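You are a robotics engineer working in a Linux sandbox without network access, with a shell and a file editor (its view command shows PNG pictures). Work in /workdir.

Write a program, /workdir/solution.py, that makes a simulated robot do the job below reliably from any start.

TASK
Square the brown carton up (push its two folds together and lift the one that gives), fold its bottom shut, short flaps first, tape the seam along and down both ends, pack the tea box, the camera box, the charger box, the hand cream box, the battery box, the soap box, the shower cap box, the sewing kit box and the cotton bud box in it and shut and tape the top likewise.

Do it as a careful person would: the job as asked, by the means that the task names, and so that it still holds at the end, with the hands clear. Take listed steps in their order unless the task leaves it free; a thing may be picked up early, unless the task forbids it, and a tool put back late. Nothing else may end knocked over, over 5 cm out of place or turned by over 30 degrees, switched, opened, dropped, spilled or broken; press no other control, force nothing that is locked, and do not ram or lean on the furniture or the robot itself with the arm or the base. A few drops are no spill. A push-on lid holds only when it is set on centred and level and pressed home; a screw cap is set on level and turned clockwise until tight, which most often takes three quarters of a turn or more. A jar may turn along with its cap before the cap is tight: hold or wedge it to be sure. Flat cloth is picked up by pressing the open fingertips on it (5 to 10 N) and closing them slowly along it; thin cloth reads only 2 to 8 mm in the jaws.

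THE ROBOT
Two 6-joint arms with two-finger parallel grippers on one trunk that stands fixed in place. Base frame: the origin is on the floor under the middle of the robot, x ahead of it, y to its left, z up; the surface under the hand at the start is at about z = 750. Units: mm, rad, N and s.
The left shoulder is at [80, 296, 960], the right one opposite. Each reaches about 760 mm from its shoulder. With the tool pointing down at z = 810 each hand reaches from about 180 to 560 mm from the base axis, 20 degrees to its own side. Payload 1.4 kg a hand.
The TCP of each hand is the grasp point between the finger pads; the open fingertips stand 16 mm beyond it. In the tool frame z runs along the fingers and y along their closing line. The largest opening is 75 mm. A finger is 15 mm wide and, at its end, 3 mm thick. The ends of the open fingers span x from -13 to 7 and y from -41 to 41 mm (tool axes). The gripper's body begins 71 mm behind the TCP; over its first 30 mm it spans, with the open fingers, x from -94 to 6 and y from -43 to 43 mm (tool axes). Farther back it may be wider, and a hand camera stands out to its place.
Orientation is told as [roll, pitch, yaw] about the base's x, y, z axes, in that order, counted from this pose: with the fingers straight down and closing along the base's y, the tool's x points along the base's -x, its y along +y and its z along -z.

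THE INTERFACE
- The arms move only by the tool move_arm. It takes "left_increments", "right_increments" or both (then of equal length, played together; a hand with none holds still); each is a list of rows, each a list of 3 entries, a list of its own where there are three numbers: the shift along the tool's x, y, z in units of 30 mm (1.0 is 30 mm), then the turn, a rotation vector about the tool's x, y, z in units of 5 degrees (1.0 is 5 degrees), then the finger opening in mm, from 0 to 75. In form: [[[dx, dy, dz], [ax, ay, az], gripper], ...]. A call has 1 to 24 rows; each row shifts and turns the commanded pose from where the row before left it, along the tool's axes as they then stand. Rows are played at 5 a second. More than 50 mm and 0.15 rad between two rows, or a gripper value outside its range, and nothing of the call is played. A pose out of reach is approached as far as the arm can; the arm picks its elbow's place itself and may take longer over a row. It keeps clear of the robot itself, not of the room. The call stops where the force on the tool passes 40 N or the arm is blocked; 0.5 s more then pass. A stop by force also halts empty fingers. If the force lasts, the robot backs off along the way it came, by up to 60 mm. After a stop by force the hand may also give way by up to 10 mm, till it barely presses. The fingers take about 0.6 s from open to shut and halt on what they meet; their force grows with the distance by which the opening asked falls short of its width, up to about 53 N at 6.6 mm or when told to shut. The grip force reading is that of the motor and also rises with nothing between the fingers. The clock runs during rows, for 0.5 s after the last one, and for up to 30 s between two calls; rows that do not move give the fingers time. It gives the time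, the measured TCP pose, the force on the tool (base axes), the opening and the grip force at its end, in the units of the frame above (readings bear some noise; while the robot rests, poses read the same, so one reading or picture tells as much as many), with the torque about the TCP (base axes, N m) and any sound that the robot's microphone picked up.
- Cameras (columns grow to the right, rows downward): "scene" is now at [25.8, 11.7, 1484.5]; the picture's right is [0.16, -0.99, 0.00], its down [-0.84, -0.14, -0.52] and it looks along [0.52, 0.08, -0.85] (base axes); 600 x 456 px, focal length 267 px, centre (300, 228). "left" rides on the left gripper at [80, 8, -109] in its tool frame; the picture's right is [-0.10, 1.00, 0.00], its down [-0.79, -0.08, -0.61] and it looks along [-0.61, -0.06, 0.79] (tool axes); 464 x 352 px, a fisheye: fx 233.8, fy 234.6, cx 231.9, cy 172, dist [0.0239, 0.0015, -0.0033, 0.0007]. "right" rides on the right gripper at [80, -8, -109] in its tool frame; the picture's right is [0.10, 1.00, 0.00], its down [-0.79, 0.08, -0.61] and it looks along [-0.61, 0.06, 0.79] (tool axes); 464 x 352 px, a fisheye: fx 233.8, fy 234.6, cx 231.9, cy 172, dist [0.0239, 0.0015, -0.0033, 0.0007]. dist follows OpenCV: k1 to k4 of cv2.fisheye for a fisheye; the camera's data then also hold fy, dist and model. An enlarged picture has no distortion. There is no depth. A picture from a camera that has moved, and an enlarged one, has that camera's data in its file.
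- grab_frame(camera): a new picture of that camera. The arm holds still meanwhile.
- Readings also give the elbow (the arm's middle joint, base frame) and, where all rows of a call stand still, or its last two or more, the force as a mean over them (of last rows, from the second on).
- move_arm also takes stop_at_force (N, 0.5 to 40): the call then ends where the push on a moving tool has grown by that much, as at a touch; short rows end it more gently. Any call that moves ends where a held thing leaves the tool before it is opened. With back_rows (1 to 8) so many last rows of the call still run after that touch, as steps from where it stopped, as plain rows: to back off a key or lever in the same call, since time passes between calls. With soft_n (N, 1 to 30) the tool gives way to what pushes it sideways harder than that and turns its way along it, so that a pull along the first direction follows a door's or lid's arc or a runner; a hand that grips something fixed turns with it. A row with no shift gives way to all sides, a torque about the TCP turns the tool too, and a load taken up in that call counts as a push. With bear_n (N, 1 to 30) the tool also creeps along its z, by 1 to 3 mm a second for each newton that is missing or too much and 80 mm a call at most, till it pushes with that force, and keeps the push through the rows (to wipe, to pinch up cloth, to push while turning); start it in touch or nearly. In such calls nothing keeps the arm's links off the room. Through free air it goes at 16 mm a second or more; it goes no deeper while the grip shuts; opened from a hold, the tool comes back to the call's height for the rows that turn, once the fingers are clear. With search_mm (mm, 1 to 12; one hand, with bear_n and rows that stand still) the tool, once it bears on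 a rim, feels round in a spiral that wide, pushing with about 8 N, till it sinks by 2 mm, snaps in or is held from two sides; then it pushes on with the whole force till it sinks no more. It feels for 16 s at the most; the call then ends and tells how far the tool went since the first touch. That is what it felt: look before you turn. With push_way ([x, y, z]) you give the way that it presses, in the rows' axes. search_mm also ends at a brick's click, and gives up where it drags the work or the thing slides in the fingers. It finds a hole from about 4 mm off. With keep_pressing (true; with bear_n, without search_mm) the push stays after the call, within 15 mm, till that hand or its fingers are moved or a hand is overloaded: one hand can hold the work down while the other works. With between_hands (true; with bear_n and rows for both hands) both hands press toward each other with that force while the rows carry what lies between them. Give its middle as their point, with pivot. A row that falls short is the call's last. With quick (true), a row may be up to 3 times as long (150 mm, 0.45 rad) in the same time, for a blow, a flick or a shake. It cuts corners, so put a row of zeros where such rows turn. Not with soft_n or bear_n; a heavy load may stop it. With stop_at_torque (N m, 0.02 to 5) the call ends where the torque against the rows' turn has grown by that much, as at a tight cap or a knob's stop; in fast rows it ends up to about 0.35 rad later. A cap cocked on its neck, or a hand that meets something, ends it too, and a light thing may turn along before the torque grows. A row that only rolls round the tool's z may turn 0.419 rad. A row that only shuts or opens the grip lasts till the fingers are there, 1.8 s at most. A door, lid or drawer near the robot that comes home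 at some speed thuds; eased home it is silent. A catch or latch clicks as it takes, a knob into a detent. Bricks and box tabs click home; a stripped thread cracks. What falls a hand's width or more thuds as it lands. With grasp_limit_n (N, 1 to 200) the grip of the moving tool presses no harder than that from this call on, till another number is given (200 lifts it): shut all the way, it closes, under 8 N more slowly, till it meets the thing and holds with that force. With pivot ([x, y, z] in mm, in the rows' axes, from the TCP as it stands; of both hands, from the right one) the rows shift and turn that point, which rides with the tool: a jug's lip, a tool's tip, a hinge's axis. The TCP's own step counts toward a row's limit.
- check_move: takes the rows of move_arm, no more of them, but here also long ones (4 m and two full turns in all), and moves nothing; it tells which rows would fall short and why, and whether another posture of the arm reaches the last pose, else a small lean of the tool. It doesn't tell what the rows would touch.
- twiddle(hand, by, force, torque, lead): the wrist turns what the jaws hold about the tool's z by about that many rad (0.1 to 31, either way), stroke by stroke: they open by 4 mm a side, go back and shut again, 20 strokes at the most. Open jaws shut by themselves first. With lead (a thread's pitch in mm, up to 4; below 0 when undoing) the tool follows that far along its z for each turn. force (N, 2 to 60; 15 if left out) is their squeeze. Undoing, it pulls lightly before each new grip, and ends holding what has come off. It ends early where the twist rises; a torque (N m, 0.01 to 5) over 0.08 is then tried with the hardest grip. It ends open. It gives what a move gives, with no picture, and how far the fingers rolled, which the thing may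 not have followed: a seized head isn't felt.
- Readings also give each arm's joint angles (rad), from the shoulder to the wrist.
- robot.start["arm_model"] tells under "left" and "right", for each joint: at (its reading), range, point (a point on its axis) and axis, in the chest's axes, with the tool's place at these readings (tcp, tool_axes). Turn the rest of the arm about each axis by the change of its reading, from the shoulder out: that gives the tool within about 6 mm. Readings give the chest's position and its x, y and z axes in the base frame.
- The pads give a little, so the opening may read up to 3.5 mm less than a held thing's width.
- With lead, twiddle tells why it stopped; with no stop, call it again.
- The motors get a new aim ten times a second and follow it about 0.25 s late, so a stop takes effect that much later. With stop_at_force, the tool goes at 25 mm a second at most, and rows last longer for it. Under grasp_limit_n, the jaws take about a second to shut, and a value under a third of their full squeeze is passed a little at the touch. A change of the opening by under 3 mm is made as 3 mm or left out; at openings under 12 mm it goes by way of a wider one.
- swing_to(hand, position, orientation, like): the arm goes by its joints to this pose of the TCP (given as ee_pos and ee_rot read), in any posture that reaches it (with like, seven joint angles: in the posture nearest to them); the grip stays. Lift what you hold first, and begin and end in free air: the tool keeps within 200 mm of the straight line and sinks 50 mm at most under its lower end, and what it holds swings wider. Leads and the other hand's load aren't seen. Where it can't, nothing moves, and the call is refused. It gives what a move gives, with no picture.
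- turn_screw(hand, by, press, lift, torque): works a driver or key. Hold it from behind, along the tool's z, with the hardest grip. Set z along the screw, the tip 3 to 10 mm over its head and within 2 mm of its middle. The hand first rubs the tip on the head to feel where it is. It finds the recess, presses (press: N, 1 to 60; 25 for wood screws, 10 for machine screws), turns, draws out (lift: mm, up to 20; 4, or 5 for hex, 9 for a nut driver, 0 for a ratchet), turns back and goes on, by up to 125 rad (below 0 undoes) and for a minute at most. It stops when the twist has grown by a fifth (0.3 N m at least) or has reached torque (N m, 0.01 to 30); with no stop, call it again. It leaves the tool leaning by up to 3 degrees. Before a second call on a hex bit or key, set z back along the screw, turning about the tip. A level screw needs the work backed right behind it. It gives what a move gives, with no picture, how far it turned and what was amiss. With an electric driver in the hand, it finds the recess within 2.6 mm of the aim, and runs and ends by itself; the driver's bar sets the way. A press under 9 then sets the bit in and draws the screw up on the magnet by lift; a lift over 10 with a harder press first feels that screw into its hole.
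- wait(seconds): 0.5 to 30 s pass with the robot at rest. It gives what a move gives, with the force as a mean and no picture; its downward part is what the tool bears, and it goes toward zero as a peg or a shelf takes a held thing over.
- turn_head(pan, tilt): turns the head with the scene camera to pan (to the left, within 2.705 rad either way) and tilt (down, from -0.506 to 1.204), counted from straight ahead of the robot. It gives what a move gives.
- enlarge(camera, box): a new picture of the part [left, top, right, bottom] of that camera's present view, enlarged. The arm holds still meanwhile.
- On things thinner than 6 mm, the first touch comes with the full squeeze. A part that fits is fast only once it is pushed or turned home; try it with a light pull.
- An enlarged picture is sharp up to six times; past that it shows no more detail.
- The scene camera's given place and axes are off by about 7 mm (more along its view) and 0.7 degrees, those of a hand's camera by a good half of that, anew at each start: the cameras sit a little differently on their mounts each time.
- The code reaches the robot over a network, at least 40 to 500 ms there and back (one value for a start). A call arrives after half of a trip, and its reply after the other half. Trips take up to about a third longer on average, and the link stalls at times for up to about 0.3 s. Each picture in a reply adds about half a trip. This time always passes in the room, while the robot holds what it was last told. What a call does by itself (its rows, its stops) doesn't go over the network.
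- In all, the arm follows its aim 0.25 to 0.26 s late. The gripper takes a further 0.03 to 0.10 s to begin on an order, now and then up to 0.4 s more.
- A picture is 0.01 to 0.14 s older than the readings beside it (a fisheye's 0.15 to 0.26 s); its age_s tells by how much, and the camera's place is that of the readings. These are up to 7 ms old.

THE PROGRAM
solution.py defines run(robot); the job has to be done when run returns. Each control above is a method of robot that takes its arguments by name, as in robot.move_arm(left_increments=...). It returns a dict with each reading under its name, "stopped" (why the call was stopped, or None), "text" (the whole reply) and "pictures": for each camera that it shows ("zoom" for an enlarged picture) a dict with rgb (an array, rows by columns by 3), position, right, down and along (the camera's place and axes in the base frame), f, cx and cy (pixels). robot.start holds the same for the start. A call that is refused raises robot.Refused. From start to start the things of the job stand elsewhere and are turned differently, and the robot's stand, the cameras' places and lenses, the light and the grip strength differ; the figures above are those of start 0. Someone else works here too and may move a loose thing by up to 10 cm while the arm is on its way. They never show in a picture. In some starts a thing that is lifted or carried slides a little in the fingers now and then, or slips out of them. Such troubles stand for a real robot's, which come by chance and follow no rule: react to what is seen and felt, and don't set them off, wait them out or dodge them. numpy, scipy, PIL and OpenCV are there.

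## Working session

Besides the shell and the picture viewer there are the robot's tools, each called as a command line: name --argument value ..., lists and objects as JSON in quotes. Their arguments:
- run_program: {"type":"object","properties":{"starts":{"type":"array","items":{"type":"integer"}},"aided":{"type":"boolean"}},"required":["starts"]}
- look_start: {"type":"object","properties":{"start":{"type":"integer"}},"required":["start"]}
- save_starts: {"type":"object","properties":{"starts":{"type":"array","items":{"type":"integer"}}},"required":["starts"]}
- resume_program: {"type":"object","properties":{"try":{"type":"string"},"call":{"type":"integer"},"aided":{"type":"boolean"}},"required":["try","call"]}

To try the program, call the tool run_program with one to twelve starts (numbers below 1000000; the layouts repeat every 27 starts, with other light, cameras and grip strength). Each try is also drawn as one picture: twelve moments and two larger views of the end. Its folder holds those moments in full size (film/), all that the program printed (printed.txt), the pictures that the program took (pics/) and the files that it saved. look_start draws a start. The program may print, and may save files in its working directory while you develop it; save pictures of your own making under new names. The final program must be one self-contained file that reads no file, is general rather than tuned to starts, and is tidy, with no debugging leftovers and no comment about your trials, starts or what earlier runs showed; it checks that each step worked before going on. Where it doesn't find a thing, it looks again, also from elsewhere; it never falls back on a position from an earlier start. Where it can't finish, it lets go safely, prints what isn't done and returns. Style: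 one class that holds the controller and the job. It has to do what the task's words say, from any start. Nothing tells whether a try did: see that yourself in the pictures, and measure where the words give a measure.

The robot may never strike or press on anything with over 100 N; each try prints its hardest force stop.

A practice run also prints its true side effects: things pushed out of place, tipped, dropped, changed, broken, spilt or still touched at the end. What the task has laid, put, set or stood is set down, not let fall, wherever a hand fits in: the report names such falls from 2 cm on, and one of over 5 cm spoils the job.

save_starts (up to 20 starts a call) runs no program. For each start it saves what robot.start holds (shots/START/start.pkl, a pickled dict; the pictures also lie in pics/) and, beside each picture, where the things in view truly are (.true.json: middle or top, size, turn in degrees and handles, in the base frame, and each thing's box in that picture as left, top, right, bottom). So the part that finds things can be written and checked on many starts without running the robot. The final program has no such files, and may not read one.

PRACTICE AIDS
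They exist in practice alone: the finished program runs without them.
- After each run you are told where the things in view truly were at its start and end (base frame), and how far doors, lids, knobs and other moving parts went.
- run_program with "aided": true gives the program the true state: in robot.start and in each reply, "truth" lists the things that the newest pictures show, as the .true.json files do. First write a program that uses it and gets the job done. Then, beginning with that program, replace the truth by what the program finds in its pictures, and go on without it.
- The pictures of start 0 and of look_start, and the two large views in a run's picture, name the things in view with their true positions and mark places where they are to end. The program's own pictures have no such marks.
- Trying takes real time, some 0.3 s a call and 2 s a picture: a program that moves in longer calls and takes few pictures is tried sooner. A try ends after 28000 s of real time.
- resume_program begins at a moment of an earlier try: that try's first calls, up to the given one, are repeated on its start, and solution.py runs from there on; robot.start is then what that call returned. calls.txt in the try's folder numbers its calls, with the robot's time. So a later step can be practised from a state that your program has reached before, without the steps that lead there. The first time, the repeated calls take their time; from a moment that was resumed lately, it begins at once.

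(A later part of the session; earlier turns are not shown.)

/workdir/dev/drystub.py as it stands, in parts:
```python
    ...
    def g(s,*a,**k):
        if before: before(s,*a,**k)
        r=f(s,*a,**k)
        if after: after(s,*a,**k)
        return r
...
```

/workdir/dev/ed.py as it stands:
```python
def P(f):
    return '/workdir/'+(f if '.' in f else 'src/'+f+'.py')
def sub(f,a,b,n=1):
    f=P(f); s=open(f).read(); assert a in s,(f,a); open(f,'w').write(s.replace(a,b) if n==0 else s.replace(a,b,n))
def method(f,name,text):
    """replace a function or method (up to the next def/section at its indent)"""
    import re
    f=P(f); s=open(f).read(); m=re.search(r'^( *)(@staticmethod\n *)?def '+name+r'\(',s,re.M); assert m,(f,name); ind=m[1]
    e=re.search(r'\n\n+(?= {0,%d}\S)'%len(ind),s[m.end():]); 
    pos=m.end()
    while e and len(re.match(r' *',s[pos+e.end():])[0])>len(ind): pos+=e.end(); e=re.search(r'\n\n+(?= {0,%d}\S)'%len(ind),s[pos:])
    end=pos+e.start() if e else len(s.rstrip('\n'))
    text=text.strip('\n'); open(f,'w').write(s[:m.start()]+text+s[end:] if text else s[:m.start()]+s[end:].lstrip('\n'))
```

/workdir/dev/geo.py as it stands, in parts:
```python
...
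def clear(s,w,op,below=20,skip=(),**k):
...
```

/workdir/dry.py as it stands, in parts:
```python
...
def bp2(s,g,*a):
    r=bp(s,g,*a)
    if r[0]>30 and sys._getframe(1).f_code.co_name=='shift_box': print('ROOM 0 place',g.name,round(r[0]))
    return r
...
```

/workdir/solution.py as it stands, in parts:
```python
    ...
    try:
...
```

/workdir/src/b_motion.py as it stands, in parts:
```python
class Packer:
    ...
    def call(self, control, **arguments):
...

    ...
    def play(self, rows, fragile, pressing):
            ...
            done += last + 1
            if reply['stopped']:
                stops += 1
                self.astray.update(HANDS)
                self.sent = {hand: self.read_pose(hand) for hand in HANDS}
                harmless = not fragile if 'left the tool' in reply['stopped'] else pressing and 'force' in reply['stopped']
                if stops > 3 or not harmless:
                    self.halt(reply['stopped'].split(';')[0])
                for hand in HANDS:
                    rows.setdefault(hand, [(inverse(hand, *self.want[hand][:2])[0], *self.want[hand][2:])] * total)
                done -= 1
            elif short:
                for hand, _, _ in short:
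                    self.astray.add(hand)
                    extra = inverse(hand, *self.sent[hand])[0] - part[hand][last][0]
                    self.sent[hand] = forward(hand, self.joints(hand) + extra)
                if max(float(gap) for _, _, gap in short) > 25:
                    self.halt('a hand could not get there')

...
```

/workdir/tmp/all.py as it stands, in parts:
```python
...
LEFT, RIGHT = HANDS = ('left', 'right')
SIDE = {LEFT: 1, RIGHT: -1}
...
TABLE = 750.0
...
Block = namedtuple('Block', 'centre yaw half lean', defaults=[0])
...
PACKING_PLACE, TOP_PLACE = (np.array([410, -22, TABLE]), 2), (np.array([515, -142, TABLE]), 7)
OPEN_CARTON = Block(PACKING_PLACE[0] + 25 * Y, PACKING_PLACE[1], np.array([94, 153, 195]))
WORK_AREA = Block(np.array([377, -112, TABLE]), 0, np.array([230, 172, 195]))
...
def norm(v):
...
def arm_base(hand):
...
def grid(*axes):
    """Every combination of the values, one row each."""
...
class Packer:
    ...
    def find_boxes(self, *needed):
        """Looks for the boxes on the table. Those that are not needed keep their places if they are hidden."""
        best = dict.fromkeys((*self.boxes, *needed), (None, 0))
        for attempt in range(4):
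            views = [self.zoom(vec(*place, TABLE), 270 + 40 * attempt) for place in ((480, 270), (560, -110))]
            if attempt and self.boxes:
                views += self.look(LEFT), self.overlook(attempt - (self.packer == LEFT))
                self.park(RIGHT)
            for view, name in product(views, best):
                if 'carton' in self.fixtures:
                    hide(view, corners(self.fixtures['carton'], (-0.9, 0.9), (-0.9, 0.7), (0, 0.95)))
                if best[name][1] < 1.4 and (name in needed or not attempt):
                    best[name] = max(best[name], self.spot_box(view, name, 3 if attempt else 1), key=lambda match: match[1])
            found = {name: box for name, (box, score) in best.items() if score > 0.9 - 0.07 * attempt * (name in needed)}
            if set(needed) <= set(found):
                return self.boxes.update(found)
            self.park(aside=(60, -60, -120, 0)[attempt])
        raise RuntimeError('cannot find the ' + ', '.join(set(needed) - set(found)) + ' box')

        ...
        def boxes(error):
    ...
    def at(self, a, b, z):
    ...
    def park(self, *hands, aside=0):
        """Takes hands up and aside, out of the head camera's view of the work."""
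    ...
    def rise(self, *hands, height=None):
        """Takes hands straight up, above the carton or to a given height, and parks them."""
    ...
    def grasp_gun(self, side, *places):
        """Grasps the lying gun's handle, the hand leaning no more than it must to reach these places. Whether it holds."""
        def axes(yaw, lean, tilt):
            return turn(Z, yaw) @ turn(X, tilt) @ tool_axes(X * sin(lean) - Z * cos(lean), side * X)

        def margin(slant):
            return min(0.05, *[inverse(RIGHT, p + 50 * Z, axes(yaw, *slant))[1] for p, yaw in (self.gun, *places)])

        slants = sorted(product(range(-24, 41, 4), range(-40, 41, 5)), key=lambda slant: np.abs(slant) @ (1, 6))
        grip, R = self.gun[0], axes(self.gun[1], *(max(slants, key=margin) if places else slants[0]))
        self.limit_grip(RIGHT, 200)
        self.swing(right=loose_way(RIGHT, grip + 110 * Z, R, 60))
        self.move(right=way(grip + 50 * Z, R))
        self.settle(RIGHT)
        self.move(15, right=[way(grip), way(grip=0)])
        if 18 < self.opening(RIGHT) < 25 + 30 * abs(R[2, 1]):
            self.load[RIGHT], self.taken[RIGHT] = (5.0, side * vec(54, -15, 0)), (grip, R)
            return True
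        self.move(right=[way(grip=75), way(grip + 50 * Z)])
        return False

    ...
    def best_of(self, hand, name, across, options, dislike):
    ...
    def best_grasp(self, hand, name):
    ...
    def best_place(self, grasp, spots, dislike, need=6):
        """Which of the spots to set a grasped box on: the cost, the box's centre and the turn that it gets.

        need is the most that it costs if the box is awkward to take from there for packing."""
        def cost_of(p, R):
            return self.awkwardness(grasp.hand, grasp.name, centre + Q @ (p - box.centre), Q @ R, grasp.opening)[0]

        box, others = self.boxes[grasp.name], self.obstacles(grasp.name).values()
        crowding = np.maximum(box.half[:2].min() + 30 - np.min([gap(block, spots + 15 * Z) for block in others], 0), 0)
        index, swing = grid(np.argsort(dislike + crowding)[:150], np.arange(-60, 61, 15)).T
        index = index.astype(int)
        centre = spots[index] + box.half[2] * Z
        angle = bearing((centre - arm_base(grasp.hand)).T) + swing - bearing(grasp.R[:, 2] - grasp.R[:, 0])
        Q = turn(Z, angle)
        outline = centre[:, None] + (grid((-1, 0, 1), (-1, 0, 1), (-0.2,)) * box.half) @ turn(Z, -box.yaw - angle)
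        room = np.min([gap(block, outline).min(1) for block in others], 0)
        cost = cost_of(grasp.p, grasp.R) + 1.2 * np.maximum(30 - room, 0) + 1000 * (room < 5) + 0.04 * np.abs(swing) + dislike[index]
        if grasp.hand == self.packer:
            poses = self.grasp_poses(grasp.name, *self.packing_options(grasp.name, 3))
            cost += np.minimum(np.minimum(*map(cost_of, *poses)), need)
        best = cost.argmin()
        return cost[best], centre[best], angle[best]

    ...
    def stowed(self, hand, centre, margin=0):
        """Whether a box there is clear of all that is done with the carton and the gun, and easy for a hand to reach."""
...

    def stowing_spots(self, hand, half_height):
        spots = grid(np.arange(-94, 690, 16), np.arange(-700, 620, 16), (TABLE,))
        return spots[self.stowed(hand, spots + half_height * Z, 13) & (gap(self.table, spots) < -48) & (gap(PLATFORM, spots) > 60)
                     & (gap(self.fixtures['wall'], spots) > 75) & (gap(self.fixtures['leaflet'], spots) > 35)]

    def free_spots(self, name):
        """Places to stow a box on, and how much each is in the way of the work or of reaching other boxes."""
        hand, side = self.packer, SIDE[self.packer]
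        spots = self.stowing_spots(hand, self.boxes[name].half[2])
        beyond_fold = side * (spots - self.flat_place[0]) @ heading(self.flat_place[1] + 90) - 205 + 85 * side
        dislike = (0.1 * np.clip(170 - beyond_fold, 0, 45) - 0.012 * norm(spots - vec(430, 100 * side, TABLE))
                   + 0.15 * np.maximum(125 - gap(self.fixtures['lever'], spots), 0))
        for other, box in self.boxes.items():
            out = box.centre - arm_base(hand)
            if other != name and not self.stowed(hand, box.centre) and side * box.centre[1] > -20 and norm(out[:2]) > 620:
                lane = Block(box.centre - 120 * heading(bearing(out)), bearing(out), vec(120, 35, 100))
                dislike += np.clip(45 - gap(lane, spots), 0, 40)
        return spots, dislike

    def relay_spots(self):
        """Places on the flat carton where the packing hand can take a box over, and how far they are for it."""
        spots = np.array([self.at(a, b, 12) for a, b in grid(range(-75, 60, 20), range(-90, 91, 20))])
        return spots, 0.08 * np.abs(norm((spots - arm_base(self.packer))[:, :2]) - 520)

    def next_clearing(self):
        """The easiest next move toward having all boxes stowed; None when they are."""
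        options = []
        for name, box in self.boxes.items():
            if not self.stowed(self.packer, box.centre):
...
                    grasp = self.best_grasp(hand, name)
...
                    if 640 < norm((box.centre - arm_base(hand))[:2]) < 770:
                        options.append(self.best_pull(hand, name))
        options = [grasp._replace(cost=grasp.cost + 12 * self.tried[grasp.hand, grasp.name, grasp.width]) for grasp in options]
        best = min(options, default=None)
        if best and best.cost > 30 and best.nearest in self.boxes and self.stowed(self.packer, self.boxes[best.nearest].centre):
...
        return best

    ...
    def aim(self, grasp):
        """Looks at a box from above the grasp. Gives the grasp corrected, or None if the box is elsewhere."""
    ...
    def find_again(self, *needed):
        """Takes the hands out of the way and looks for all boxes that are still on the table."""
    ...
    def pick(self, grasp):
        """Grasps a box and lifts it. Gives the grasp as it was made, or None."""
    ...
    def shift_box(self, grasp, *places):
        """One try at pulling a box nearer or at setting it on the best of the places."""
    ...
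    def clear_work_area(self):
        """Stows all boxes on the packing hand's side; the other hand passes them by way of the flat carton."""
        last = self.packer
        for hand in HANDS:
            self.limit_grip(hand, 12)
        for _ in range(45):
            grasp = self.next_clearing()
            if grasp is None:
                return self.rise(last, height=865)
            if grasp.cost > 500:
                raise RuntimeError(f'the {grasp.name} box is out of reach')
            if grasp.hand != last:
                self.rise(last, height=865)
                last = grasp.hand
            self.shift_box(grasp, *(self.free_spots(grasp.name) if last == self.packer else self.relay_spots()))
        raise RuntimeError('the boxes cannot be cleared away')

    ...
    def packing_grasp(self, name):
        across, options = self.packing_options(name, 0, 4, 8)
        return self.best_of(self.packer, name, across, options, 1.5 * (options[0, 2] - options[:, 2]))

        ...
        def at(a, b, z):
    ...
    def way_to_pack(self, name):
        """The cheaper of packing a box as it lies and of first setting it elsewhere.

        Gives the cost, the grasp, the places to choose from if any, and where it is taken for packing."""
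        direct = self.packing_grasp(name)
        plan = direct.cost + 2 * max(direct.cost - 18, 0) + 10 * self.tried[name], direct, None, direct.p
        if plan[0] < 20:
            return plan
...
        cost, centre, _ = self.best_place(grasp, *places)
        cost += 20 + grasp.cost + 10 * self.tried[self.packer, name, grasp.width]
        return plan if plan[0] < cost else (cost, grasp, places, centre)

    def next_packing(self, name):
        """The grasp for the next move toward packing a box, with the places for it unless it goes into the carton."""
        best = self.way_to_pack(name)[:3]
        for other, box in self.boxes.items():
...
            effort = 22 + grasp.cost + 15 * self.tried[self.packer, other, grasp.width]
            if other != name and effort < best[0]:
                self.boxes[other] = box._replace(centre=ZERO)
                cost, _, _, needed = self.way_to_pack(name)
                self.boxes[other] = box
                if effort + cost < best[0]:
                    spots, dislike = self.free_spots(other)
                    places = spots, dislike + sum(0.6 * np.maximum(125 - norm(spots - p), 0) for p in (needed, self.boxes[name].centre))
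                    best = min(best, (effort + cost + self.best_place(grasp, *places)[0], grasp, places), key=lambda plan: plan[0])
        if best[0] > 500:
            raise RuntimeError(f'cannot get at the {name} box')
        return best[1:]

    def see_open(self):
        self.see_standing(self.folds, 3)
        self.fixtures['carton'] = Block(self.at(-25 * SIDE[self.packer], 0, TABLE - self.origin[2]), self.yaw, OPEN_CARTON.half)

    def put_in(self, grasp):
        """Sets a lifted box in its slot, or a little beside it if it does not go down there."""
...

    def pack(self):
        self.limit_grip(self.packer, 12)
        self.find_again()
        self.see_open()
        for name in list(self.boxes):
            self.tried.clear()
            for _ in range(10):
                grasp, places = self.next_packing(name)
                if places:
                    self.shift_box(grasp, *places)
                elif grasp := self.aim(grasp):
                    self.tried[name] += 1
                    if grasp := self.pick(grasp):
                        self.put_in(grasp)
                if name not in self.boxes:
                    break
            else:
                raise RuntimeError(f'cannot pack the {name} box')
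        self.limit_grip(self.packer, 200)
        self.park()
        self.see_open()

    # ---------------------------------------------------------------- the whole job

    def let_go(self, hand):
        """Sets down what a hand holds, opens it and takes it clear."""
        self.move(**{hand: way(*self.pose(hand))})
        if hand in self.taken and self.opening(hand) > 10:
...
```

```bash
cd /workdir && python3 - <<'E'
import sys; sys.path.insert(0,'dev')
from ed import *
sub('e_boxes',"    def stowing_spots(",'''    def keeper(self, name):
        """The hand that is to pack a box from where it lies."""
        return LEFT if self.boxes[name].centre[1] > 100 else self.packer

    def waits(self, name):
        return self.stowed(self.keeper(name), self.boxes[name].centre)

    def stowing_spots(''')
sub('e_boxes',"def free_spots(self, name):","def free_spots(self, hand, name):")
sub('e_boxes',"""        hand, side = self.packer, SIDE[self.packer]
        spots = self.stowing_spots(hand, self.boxes[name].half[2])
""","""        side, spots = SIDE[hand], self.stowing_spots(hand, self.boxes[name].half[2])
""")
sub('e_boxes',"not self.stowed(hand, box.centre) and side","not self.waits(other) and side")
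sub('e_boxes',"if not self.stowed(self.packer, box.centre):","if not self.waits(name):")
sub('e_boxes',"""self.stowed(self.packer, self.boxes[best.nearest].centre):
            blocker = self.best_grasp(self.packer, best.nearest)
            return min(best, blocker._replace(cost=blocker.cost + 25 * self.tried[self.packer, blocker.name, blocker.width]))""",
"""self.waits(best.nearest):
            blocker = self.best_grasp(self.keeper(best.nearest), best.nearest)
            return min(best, blocker._replace(cost=blocker.cost + 25 * self.tried[blocker.hand, blocker.name, blocker.width]))""")
method('e_boxes','relay_spots','''
    def relay_spots(self, hand, name):
        """Places on the flat carton where the other hand can take a box over, and any on the left to stow it on."""
        spots = np.array([self.at(a, b, 12) for a, b in grid(range(-75, 60, 20), range(-90, 91, 20))])
        places = spots, 0.08 * np.abs(norm((spots - arm_base(self.packer))[:, :2]) - 520) + 40
        return map(np.concatenate, zip(places, self.free_spots(hand, name))) if hand == LEFT else places
''')
sub('e_boxes',"*(self.free_spots(grasp.name) if last == self.packer else self.relay_spots()))","*(self.free_spots if last == self.packer else self.relay_spots)(last, grasp.name))")
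sub('e_boxes',"if grasp.hand == self.packer:","if grasp.hand in (LEFT, self.packer):")
sub('e_boxes','''"""Stows all boxes on the packing hand's side; the other hand passes them by way of the flat carton."""''','''"""Stows all boxes; the hand with less room on its side passes them to the other by way of the flat carton."""''')
sub('f_pack',"return self.best_of(self.packer, name","return self.best_of(self.keeper(name), name")
sub('f_pack',"""        grasp, (spots, dislike) = self.best_grasp(self.packer, name), self.free_spots(name)
        places = spots, dislike + np.maximum(norm((spots - arm_base(self.packer))[:, :2]) - 530, 0), 400""","""        grasp, (spots, dislike) = self.best_grasp(direct.hand, name), self.free_spots(direct.hand, name)
        places = spots, dislike + np.maximum(norm((spots - arm_base(grasp.hand))[:, :2]) - 530, 0), 400""")
sub('f_pack',"self.tried[self.packer, name, grasp.width]","self.tried[grasp.hand, name, grasp.width]")
sub('f_pack',"grasp = self.best_grasp(self.packer, other)","grasp = self.best_grasp(self.keeper(name), other)")
sub('f_pack',"self.tried[self.packer, other, grasp.width]","self.tried[grasp.hand, other, grasp.width]")
sub('f_pack',"self.free_spots(other)","self.free_spots(grasp.hand, other)")
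sub('f_pack',"Block(self.at(-25 * SIDE[self.packer], 0, TABLE - self.origin[2]), self.yaw, OPEN_CARTON.half)","Block(np.r_[self.origin[:2], TABLE], self.yaw, OPEN_CARTON.half)")
sub('a_head',"Block(PACKING_PLACE[0] + 25 * Y, PACKING_PLACE[1], np.array([94, 153, 195]))","Block(*PACKING_PLACE, np.array([94, 178, 195]))")
sub('c_look',"(-0.9, 0.9), (-0.9, 0.7), (0, 0.95)","(-0.9, 0.9), (-0.74, 0.74), (0, 0.95)")
method('f_pack','pack','''
    def pack(self):
        self.limit_grip(12, *HANDS)
        self.find_again()
        self.see_open()
        last = self.packer
        for name in list(self.boxes):
            self.tried.clear()
            for _ in range(10):
                grasp, places = self.next_packing(name)
                if grasp.hand != last:
                    self.rise(last, height=950)
                    last = grasp.hand
                if places:
                    self.shift_box(grasp, *places)
                elif grasp := self.aim(grasp):
                    self.tried[name] += 1
                    if grasp := self.pick(grasp):
                        self.put_in(grasp)
                if name not in self.boxes:
                    break
            else:
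                raise RuntimeError(f'cannot pack the {name} box')
        self.limit_grip(200, *HANDS)
        self.park()
        self.see_open()
''')
method('e_boxes','limit_grip','''
    def limit_grip(self, newtons, *hands):
        for hand in hands:
            self.call('move_arm', grasp_limit_n=newtons, **{hand + '_increments': [[[0, 0, 0], [0, 0, 0], self.want[hand][2]]]})
''')
sub('e_boxes',"""        for hand in HANDS:
            self.limit_grip(hand, 12)
""","""        self.limit_grip(12, *HANDS)
""")
sub('d_job',"""        for hand in HANDS:
            self.limit_grip(hand, 200)
""","""        self.limit_grip(200, *HANDS)
""")
sub('d_job',"self.limit_grip(RIGHT, 200)","self.limit_grip(200, RIGHT)")
sub('dry.py',"if r[0]>30 and","if r[0]>30+60*(r[1][2]-s.boxes[g.name].half[2]>755) and")
E
grep -n "limit_grip\|self.packer" src/*.py | cut -c1-140;  python3 dry.py 4 2>&1 | grep -v "near\|lean" | cut -c1-250 | head -4
```

```text
src/b_motion.py:10:        self.packer, self.flat_place, self.gun_place = LEFT, None, None
src/c_look.py:64:                views += self.look(LEFT), self.overlook(attempt - (self.packer == LEFT))
src/c_look.py:162:        self.packer = max(HANDS, key=lambda hand: len(self.stowing_spots(hand, 15)))
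src/d_job.py:87:        self.limit_grip(200, RIGHT)
src/d_job.py:152:        self.limit_grip(200, *HANDS)
src/e_boxes.py:92:        if grasp.hand in (LEFT, self.packer):
src/e_boxes.py:111:        return LEFT if self.boxes[name].centre[1] > 100 else self.packer
src/e_boxes.py:137:        places = spots, 0.08 * np.abs(norm((spots - arm_base(self.packer))[:, :2]) - 520) + 40
src/e_boxes.py:145:                for hand in HANDS if box.centre[2] - box.half[2] < TABLE + 6 else (self.packer,):
src/e_boxes.py:147:                    options.append(grasp._replace(cost=grasp.cost + 6 * (hand != self.packer)))
src/e_boxes.py:159:    def limit_grip(self, newtons, *hands):
src/e_boxes.py:287:        last = self.packer
src/e_boxes.py:288:        self.limit_grip(12, *HANDS)
src/e_boxes.py:298:            self.shift_box(grasp, *(self.free_spots if last == self.packer else self.relay_spots)(last, grasp.name))
src/f_pack.py:103:        self.limit_grip(12, *HANDS)
src/f_pack.py:106:        last = self.packer
src/f_pack.py:124:        self.limit_grip(200, *HANDS)
LAYOUT right [25, 157] [471.4 -51.5 750. ] -19.992000000000004 [ 151.4 -740.7  780. ] -8.308542602222374
bat:r0 cha:r0 cot:r0 sho:r0 cam:r1 han:r1 soa:r3 sew:r6 ROOM 0 place sewing kit 31
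tea:rP12 tea:l16 ROOM 170 park 1114 left lever 5  3 16 of 9 69 [542. 247. 912.] [ 310.  339. 1041.]
Traceback (most recent call last):
```

run_program --starts '[4]' --aided true

```text
start 4: the program ran to its end; ended at 76 s after 75 calls; force stops 0; side effects: none; picture: runs/157_start4/film.png
truly, at the start (base frame, mm): brown carton middle [325.0, -192.0, 752.0], turned -133.0 degrees; tea box middle [503.0, 205.0, 773.0], turned 114.0 degrees; brown carton inside top [293.0, -162.0, 838.0], turned -133.0 degrees; camera box middle [426.0, 61.0, 772.0], turned 149.0 degrees; charger box middle [469.0, -40.0, 767.0], turned -59.0 degrees; hand cream box middle [606.0, -175.0, 768.0], turned -141.0 degrees; battery box middle [466.0, -313.0, 764.0], turned -17.0 degrees; soap box middle [534.0, 76.0, 762.0], turned -106.0 degrees; shower cap box middle [559.0, -244.0, 762.0], turned -135.0 degrees; sewing kit box middle [600.0, -15.0, 760.0], turned -98.0 degrees; cotton bud box middle [384.0, -407.0, 761.0], turned 65.0 degrees; brown carton back wall middle [210.0, -317.0, 762.0], turned to 178.0 degrees (shut 90.0, open 0.0); brown carton left wall middle [349.0, -167.0, 759.0], turned to 2.0 degrees (shut 90.0, open 0.0); brown carton front top flap middle [394.0, -256.0, 752.0], turned to 0.0 degrees (shut 90.0, open 0.0); brown carton left top flap middle [415.0, -228.0, 759.0], turned to 0.0 degrees (shut 90.0, open 0.0); brown carton back top flap middle [278.0, -381.0, 762.0], turned to 0.0 degrees (shut 90.0, open 0.0)
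truly, at the end (base frame, mm): brown carton middle [325.0, -192.0, 752.0], turned -133.0 degrees; tea box middle [503.0, 205.0, 773.0], turned 114.0 degrees; brown carton inside top [293.0, -162.0, 838.0], turned -133.0 degrees; camera box middle [426.0, 61.0, 772.0], turned 149.0 degrees; charger box middle [469.0, -40.0, 767.0], turned -59.0 degrees; hand cream box middle [606.0, -175.0, 768.0], turned -141.0 degrees; battery box middle [466.0, -313.0, 764.0], turned -17.0 degrees; soap box middle [534.0, 76.0, 762.0], turned -106.0 degrees; shower cap box middle [559.0, -244.0, 762.0], turned -135.0 degrees; sewing kit box middle [600.0, -15.0, 760.0], turned -98.0 degrees; cotton bud box middle [384.0, -407.0, 761.0], turned 65.0 degrees; brown carton back top flap middle [278.0, -381.0, 762.0], turned to 0.0 degrees (shut 90.0, open 0.0); brown carton back wall middle [210.0, -317.0, 762.0], turned to 178.0 degrees (shut 90.0, open 0.0); brown carton front top flap middle [394.0, -256.0, 752.0], turned to 0.0 degrees (shut 90.0, open 0.0); brown carton left top flap middle [415.0, -228.0, 759.0], turned to 0.0 degrees (shut 90.0, open 0.0); carton leaflet middle [547.0, -453.0, 883.0], turned -136.0 degrees
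truly, parts that move: brown carton back wall turns from 90 (shut) to 0 (open) degrees: 178 at the start, 178 to 178 on the way, 178 at the end; brown carton left wall turns from 90 (shut) to 0 (open) degrees: 2 at the start, 2 to 2 on the way, 2 at the end; brown carton front top flap turns from 90 (shut) to 0 (open) degrees: 0 at the start, 0 to 0 on the way, 0 at the end; brown carton left top flap turns from 90 (shut) to 0 (open) degrees: 0 at the start, 0 to 0 on the way, 0 at the end; brown carton back top flap turns from 90 (shut) to 0 (open) degrees: 0 at the start, 0 to 0 on the way, 0 at the end; brown carton back bottom flap turns from 90 (shut) to 0 (open) degrees: 0 at the start, 0 to 0 on the way, 0 at the end
```

```bash
cd /workdir && cut -c1-170 runs/156_start4/log.txt | head -50
```

```text
cut: runs/156_start4/log.txt: No such file or directory
```

View /workdir/runs/156_start4/film.png

```text
The path /workdir/runs/156_start4/film.png does not exist. Please provide a valid path.
```

```bash
cd /workdir && cat runs/157_start4/log.txt | tail -40; ls runs/157_start4; cat runs/157_start4/printed.txt | tail
```

```text
10 carton 258 -254 -43 2 L q=0.00 err=[-9.  1.] -0.3 sh1
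11 carton 261 -255 -42 2 L q=0.00 err=[-6. -1.] 1.0 sh1
12 carton 259 -255 -43 2 L q=0.00 err=[-8. -0.] 0.2 sh1
13 carton 258 -254 -43 2 L q=0.00 err=[-9.  1.] -0.2 sh1
TROUBLE 13 take_stock:995 see_flat:975 see_carton:952
Trouble: cannot make out the carton
28 carton 258 -254 -43 2 L q=0.00 err=[-9.  1.] -0.3 sh0
29 carton 258 -254 -43 2 L q=0.00 err=[-9.  1.] -0.3 sh0
30 carton 258 -254 -43 2 L q=0.00 err=[-9.  1.] -0.2 sh0
31 carton 258 -254 -43 2 L q=0.00 err=[-9.  0.] -0.2 sh0
TROUBLE 31 take_stock:995 see_flat:975 see_carton:952
Trouble: cannot make out the carton
46 carton 258 -254 -43 2 L q=0.00 err=[-9.  1.] -0.3 sh0
47 carton 258 -254 -43 2 L q=0.00 err=[-9.  1.] -0.3 sh0
48 carton 258 -254 -43 2 L q=0.00 err=[-9.  1.] -0.3 sh0
49 carton 258 -254 -43 2 L q=0.00 err=[-9.  1.] -0.2 sh0
TROUBLE 49 take_stock:995 see_flat:975 see_carton:952
Trouble: cannot make out the carton
64 carton 259 -254 -43 2 L q=0.00 err=[-9.  1.] -0.2 sh0
65 carton 258 -254 -43 2 L q=0.00 err=[-9.  0.] -0.2 sh0
66 carton 258 -254 -43 2 L q=0.00 err=[-9.  1.] -0.3 sh0
67 carton 258 -254 -43 2 L q=0.00 err=[-9.  1.] -0.2 sh0
TROUBLE 67 take_stock:995 see_flat:975 see_carton:952
Trouble: cannot make out the carton
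Not done: finding the things, laying the tape gun ready, clearing the work area, squaring the carton, shutting and taping the bottom, turning the carton over, packing the boxes, shutting and taping the top.
calls.txt
film
film.png
log.txt
pics
printed.txt
solution.py
src_all.py
src_d.py
src_e1.py
src_e3.py
v_0010_carton.pkl
v_0011_carton.pkl
v_0012_carton.pkl
v_0013_carton.pkl
v_0028_carton.pkl
v_0029_carton.pkl
v_0030_carton.pkl
v_0031_carton.pkl
v_0046_carton.pkl
v_0047_carton.pkl
v_0048_carton.pkl
v_0049_carton.pkl
v_0064_carton.pkl
v_0065_carton.pkl
v_0066_carton.pkl
v_0067_carton.pkl
```

```bash
cd /workdir && wc -l src/*.py && cat src/g_run.py
```

```text
   225 src/a_head.py
   190 src/a_vision.py
   152 src/a_wcarton.py
    52 src/a_xgun.py
   229 src/b_motion.py
   243 src/c_look.py
   716 src/d_job.py
   299 src/e_boxes.py
   126 src/f_pack.py
    53 src/g_run.py
  2285 total

    # ---------------------------------------------------------------- the whole job

    def let_go(self, hand):
        """Sets down what a hand holds, opens it and takes it clear."""
        self.move(**{hand: way(*self.pose(hand))})
        if hand in self.taken and self.opening(hand) > 10:
            height = self.taken[hand][0][2]
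            try:
                self.put_back(hand)
            except RuntimeError:
                self.release(hand, np.r_[self.pose(hand)[0][:2], height])
        else:
            self.forget(hand)
            self.move(**{hand: [way(grip=max(40, self.want[hand][2])), self.withdrawn(hand, 45)]})
        self.rise(hand)

    def attempt(self, step):
        """Tries a step up to four times, with the hands taken clear after each failure. Whether it worked."""
        troubles = RuntimeError, ValueError, self.robot.Refused
        for again in range(4):
            try:
                if again and self.squared:
                    self.see_anew()
                step()
                return True
            except troubles as trouble:
                self.report_trouble()
                print('Trouble:', trouble)
            for hand in RIGHT, LEFT:
                with suppress(*troubles):
                    self.let_go(hand)
        return False

    def work(self):
        steps = {'finding the things': self.take_stock,
                 'laying the tape gun ready': self.set_gun_aside,
                 'clearing the work area': self.clear_work_area,
                 'squaring the carton': self.open_carton,
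                 'shutting and taping the bottom': lambda: self.close(*BOTTOM_PLACE),
                 'turning the carton over': self.turn_over,
                 'packing the boxes': self.pack,
                 'shutting and taping the top': lambda: self.close(*TOP_PLACE)}
        undone = list(steps)
        while undone and self.attempt(steps[undone[0]]):
            undone.pop(0)
        if self.gun_home and not self.attempt(lambda: self.shift_gun(*self.gun_home)):
            undone.append('putting the tape gun back')
        print('Not done: ' + ', '.join(undone) + '.' if undone else 'The carton is packed and taped.')


def run(robot):
    Packer(robot).work()
```

View /workdir/runs/157_start4/film.png

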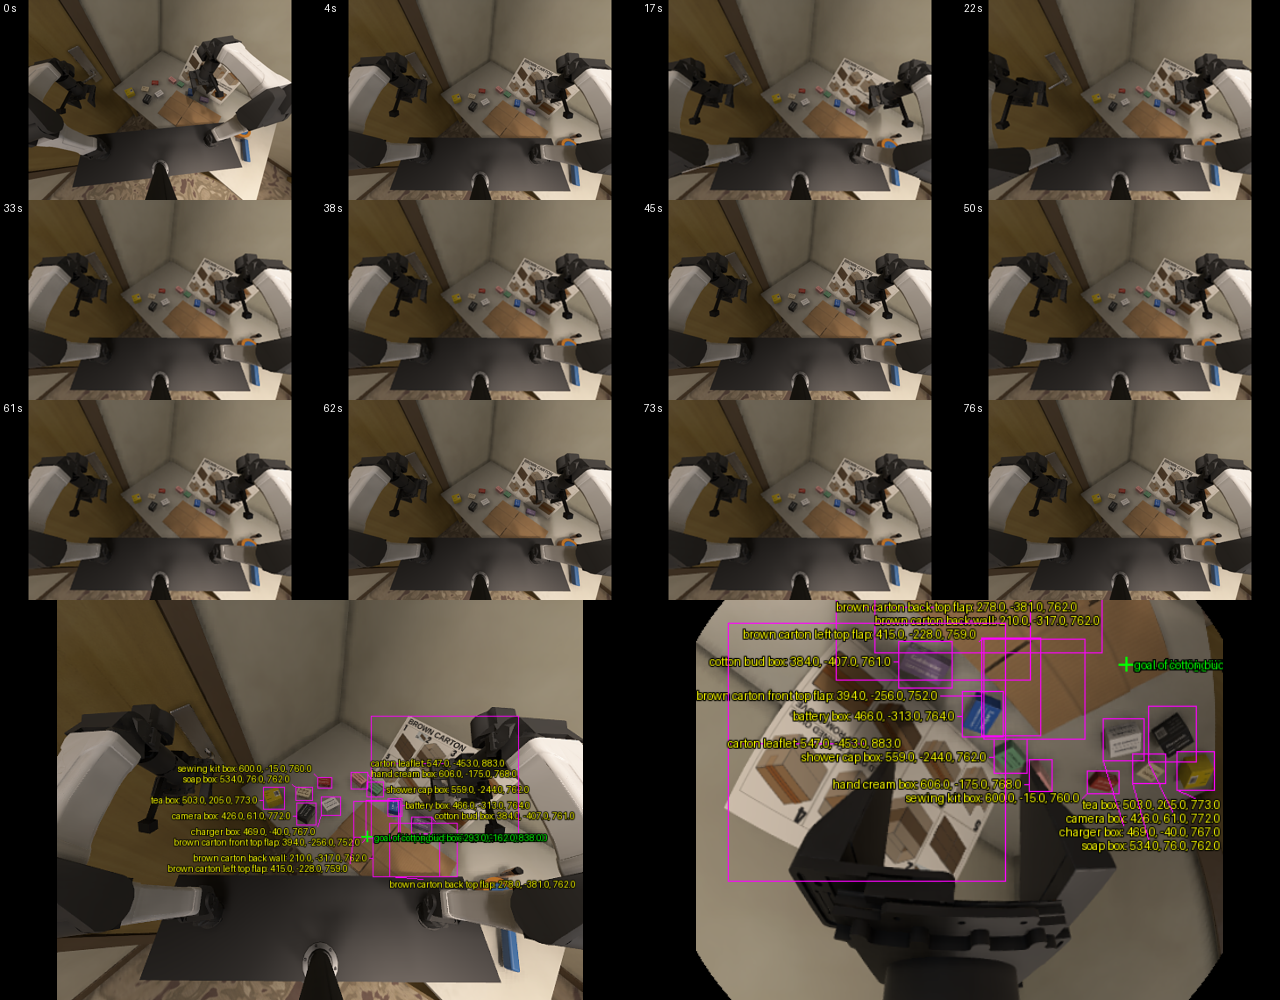

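```bash
cd /workdir && cat src/a_vision.py
```

```text
def make_view(picture):
    """A picture as tints, blurred much and little, with its camera; axes are its right, down and along."""
    position, axes = vec(*picture['position']), np.c_[picture['right'], picture['down'], picture['along']]
    light = np.log(picture['rgb'].astype(np.float32) + 8)
    tints = np.dstack([light[..., 0] - light[..., 1], light[..., 2] - light[..., 1], light[..., 1]])
    return View(position, axes, vec(picture['f'], picture.get('fy', picture['f'])), vec(picture['cx'], picture['cy']) - 0.5,
                picture.get('dist'), cv2.GaussianBlur(tints, (0, 0), 2.2), cv2.GaussianBlur(tints, (0, 0), 0.7),
                np.ones(tints.shape[:2], np.float32))


def project(view, points):
    local = (points - view.position) @ view.axes
    across = local[..., :2]
    if view.dist is None:
        return view.middle + view.focal * across / np.maximum(local[..., 2:], 1)
    radius = norm(across) + 1e-9
    angle = np.arctan2(radius, local[..., 2])
    return view.middle + view.focal * across * (angle * np.polyval([*view.dist[::-1], 1], angle ** 2) / radius)[..., None]


def sample(image, pixels):
    """The image at the pixels; 0 outside it."""
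    flat = pixels.reshape(-1, 2).astype(np.float32)
    padded = np.resize(flat, (len(flat) // 1000 + 1, 1000, 2))
    values = cv2.remap(image, padded, None, cv2.INTER_LINEAR)
    return values.reshape(-1, *image.shape[2:])[:len(flat)].reshape(pixels.shape[:-1] + image.shape[2:])


def hide(view, points):
    """Marks the hull of the points as hiding what is behind it."""
    ahead = points[(points - view.position) @ view.axes[:, 2] > 5]
    if len(ahead):
        hull = cv2.convexHull(np.clip(project(view, ahead), -5000, 5000).astype(np.int32))
        cv2.fillConvexPoly(view.clear, hull, 0)
        cv2.polylines(view.clear, [hull], True, 0, 9)


def steps(view, lines, reach):
    """The mean step in tint across lines of points (..., point, xyz), with the share of each that is in sight."""
    pixels = project(view, lines)
    along = np.gradient(pixels, axis=-2)
    aside = reach * along[..., ::-1] * (1, -1) / (norm(along)[..., None] + 1e-9)
    image = view.soft if reach > 2 else view.sharp
    seen = np.floor(sample(view.clear, pixels + aside) * sample(view.clear, pixels - aside) + 0.01)
    step = (sample(image, pixels + aside) - sample(image, pixels - aside)) * seen[..., None]
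    return step.sum(-2) / (seen.sum(-1, keepdims=True) + 0.5), seen.mean(-1)


def contrast(step):
    return np.log1p(norm(step * (2.5, 2.5, 1)) / 0.1)


def climb(score, start, spread, rounds=12, count=120):
    """The parameters near start with the best score(parameters, reach in pixels), by a narrowing random search."""
    random = np.random.default_rng(0)
    best, spread = vec(*start), np.diag(vec(*spread))
    for i in range(rounds):
        moves = np.r_[np.zeros((1, len(best))), random.normal(size=(count, len(best)))] @ spread
        scores = score(best + moves, 3.0 if i < rounds // 3 else 1.3)
        elite = moves[np.argsort(-scores)[:count // 9]]
        spread = np.linalg.cholesky(0.7 * elite.T @ elite / len(elite) + 0.3 * spread.T @ spread + 1e-9 * np.eye(len(best))).T
        best = best + (elite[0] + elite.mean(0)) / 2
    return best, scores.max()


_ALONG = np.linspace(-0.8, 0.8, 7)
EDGES = np.array([np.insert(np.tile(corner, (len(_ALONG), 1)), axis, _ALONG, 1)
                  for axis in range(3) for corner in grid((-1, 1), (-1, 1))])
EDGE_FACES = np.array([np.diag(edge[3])[edge[3] != 0] for edge in EDGES.round(3)])


def box_score(view, half, centre, axes, reach):
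    """How well the edges of a box at these poses match the picture."""
    rows = axes.transpose(0, 2, 1)
    eye = np.einsum('nij,nj->ni', rows, view.position - centre)
    facing = ((EDGE_FACES @ eye.T).T - (np.abs(EDGE_FACES) @ half).T).max(1) / norm(eye)[:, None]
    step, seen = steps(view, centre[:, None, None] + (EDGES * half) @ rows[:, None], reach)
    weight = (facing > 0) * np.repeat(half, 4)
    return (contrast(step) * seen * weight).sum(1) / weight.sum(1)


def fit_box(view, box, spread, rounds=12):
    """The box, moved (x, y, z, yaw) to where the picture shows it, and the score of the match."""
    found, score = climb(lambda x, reach: box_score(view, box.half, x[:, :3], turn(Z, x[:, 3]), reach),
                         (*box.centre, box.yaw), spread, rounds)
    return Block(found[:3], found[3], box.half), score


def tint_miss(view, name, tints, table):
    """How far tints, against the table's there, are from a box's, in units of what is usual."""
    tint = vec(*TINTS[name])
    usual = np.r_[[0.04 + 0.25 * norm(tint[:2])] * 2, 0.1 + 0.3 * norm(tint[:2]) + 0.15 * abs(tint[2])]
    return norm((tints - table - tint) / usual)


def likeness(view, name, box, table_tint):
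    """How much a box's top has its tint, from 0 to 1."""
    top = project(view, corners(box, _ALONG, _ALONG, (1,)))
    ring = project(view, box.centre - box.half[2] * Z + 62 * heading(np.arange(0, 360, 10)))
    table = np.r_[table_tint, np.percentile(sample(view.sharp, ring)[:, 2], 70) - 0.03]
    return np.exp(-tint_miss(view, name, np.median(sample(view.sharp, top), 0), table) ** 2 / 12)


def ground_tint(view):
    """The commonest hue of a hand camera's view, which is the table's."""
    return np.median(view.sharp[len(view.clear) // 3:, :, :2][view.clear[len(view.clear) // 3:] > 0], 0)


def find_table(view):
    """The free part of the table's top by its front edge and its left end, and its tint."""
    def edge_score(poses, reach):
        edge = (grid((0,), range(-495, 400, 10), (TABLE,)) + poses[:, None, :1] * X) @ turn(Z, -poses[:, 1])
        step, seen = steps(view, edge.reshape(len(poses), -1, 10, 3), reach)
        return (contrast(step) * seen).sum(1)

    tint = np.median(sample(view.sharp, project(view, grid(range(480, 700, 10), range(50, 330, 10), (TABLE,)))), 0)
    unlike = norm(view.sharp[..., :2] - tint[:2])
    like = (np.float32(unlike < 0.08) * (view.sharp[..., 2] > tint[2] - 0.45) - 0.5) * view.clear
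    poses = grid(range(100, 420, 4), range(-52, 53, 2))
    across = grid((-30, -18, -6, 6, 18, 30), range(-450, 451, 30), (TABLE,))
    pixels = project(view, (across + poses[:, None, :1] * X) @ turn(Z, -poses[:, 1]))
    distance, yaw = climb(edge_score, poses[(sample(like, pixels) @ np.sign(across[:, 0])).argmax()], (4, 1))[0]
    strip = grid(distance + vec(12, 24, 36), range(350, 850, 4), (TABLE,)).reshape(3, -1, 3)
    on_table = sample(unlike, project(view, strip @ turn(Z, -yaw))).min(0) < 0.13
    end = strip[0, np.cumsum(on_table - 0.85).argmax(), 1]
    return Block(turn(Z, yaw) @ vec(distance + 256, end - 600, TABLE), yaw, vec(252, 600, 100)), tint[:2]


def find_box(view, name, half, table, table_tint, taken):
    """Searches the table, but for the blocks taken, for a box with these half sizes. Gives the best match and its score."""
    outline = np.clip(corners(table, (-1, 1), (-1, 1), (0,))[:, :2], (-130, -730), (850, 600))
    xs, ys = map(np.arange, outline.min(0), outline.max(0), (4, 4))
    points = grid(xs, ys, (TABLE + 2 * half[2],)).reshape(len(xs), len(ys), 3)
    pixels = project(view, points)
    tints = sample(view.sharp, pixels)
    around = np.dstack([np.broadcast_to(table_tint, (len(xs), len(ys), 2)), cv2.medianBlur(np.uint8(tints[..., 2] * 40), 35) / 40])
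    like = np.exp(-tint_miss(view, name, tints, around) ** 2 / 2) * sample(view.clear, pixels)
    blobs = (cv2.blur(like, (9, 9)) - cv2.blur(like, (29, 29))) * (gap(table, points) < -38)
    for block in taken:
        blobs *= gap(block, points * (1, 1, 0) + (TABLE + 9) * Z) > 0
    best = None, 0
    for _ in range(4):
        peak = np.unravel_index(blobs.argmax(), blobs.shape)
        if blobs[peak] < 0.1:
            break
        blobs[norm(points - points[peak]) < 45] = 0
        tries = grid(*[np.arange(-18, 19, 6)] * 2, (-half[2],), np.arange(0, 180, 12)) + np.r_[points[peak], 0]
        scores = box_score(view, half, tries[:, :3], turn(Z, tries[:, 3]), 3)
        for quarter in (tries[:, 3] < 90, tries[:, 3] >= 90):
            start = tries[quarter][scores[quarter].argmax()]
            box, score = fit_box(view, Block(start[:3], start[3], half), (3, 3, 0, 7))
            score *= likeness(view, name, box, table_tint) * (gap(table, box.centre) < -32)
            best = max(best, (box, score), key=lambda match: match[1])
    return best


def sight(view, pixels):
    """The directions of pixels in the camera's own axes."""
    across = (pixels - view.middle) / view.focal
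    radius = angle = norm(across)[..., None] + 1e-9
    if view.dist is None:
        return unit(np.concatenate([across, radius ** 0], -1))
    for _ in range(5):
        angle = radius / np.polyval([*view.dist[::-1], 1], angle ** 2)
    return np.concatenate([across / radius * np.sin(angle), np.cos(angle)], -1)


def fingertip_pixel(brightest, guess):
    """The end of the dark fingertip that points up in a hand camera's picture near a pixel."""
    pixels = guess + grid(np.arange(-22, 22, 0.25), np.arange(-22, 22, 0.25))[:, ::-1].reshape(176, 176, 2)
    patch = np.exp(sample(brightest, pixels))
    dark, light = np.percentile(patch, (4, 60))
    labels, sizes = cv2.connectedComponentsWithStats(np.uint8(patch <= 0.72 * dark + 0.28 * light + 0.01))[1:3]
    finger = pixels[labels == 1 + sizes[1:, cv2.CC_STAT_AREA].argmax()]
    top = finger[:, 1].min()
    return vec(finger[finger[:, 1] < top + 3, 0].mean(), top)


def refine(residuals, doubt):
    """The corrections, each expected within its doubt, that make the residual vectors small; outliers weigh less."""
    x = np.zeros(len(doubt))
    for scale in (8, 4, 2, 1, 1, 1):
        now = residuals(x)
        weight = np.repeat(1 / np.hypot(1, norm(now) / scale), 3) / 0.8
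        slopes = np.stack([(residuals(x + step) - now).ravel() for step in np.eye(len(x)) * 1e-3], 1) / 1e-3
        x -= np.linalg.lstsq(np.r_[slopes * weight[:, None], np.diag(1 / doubt)],
                             np.r_[now.ravel() * weight, x / doubt], rcond=None)[0]
    return x
```

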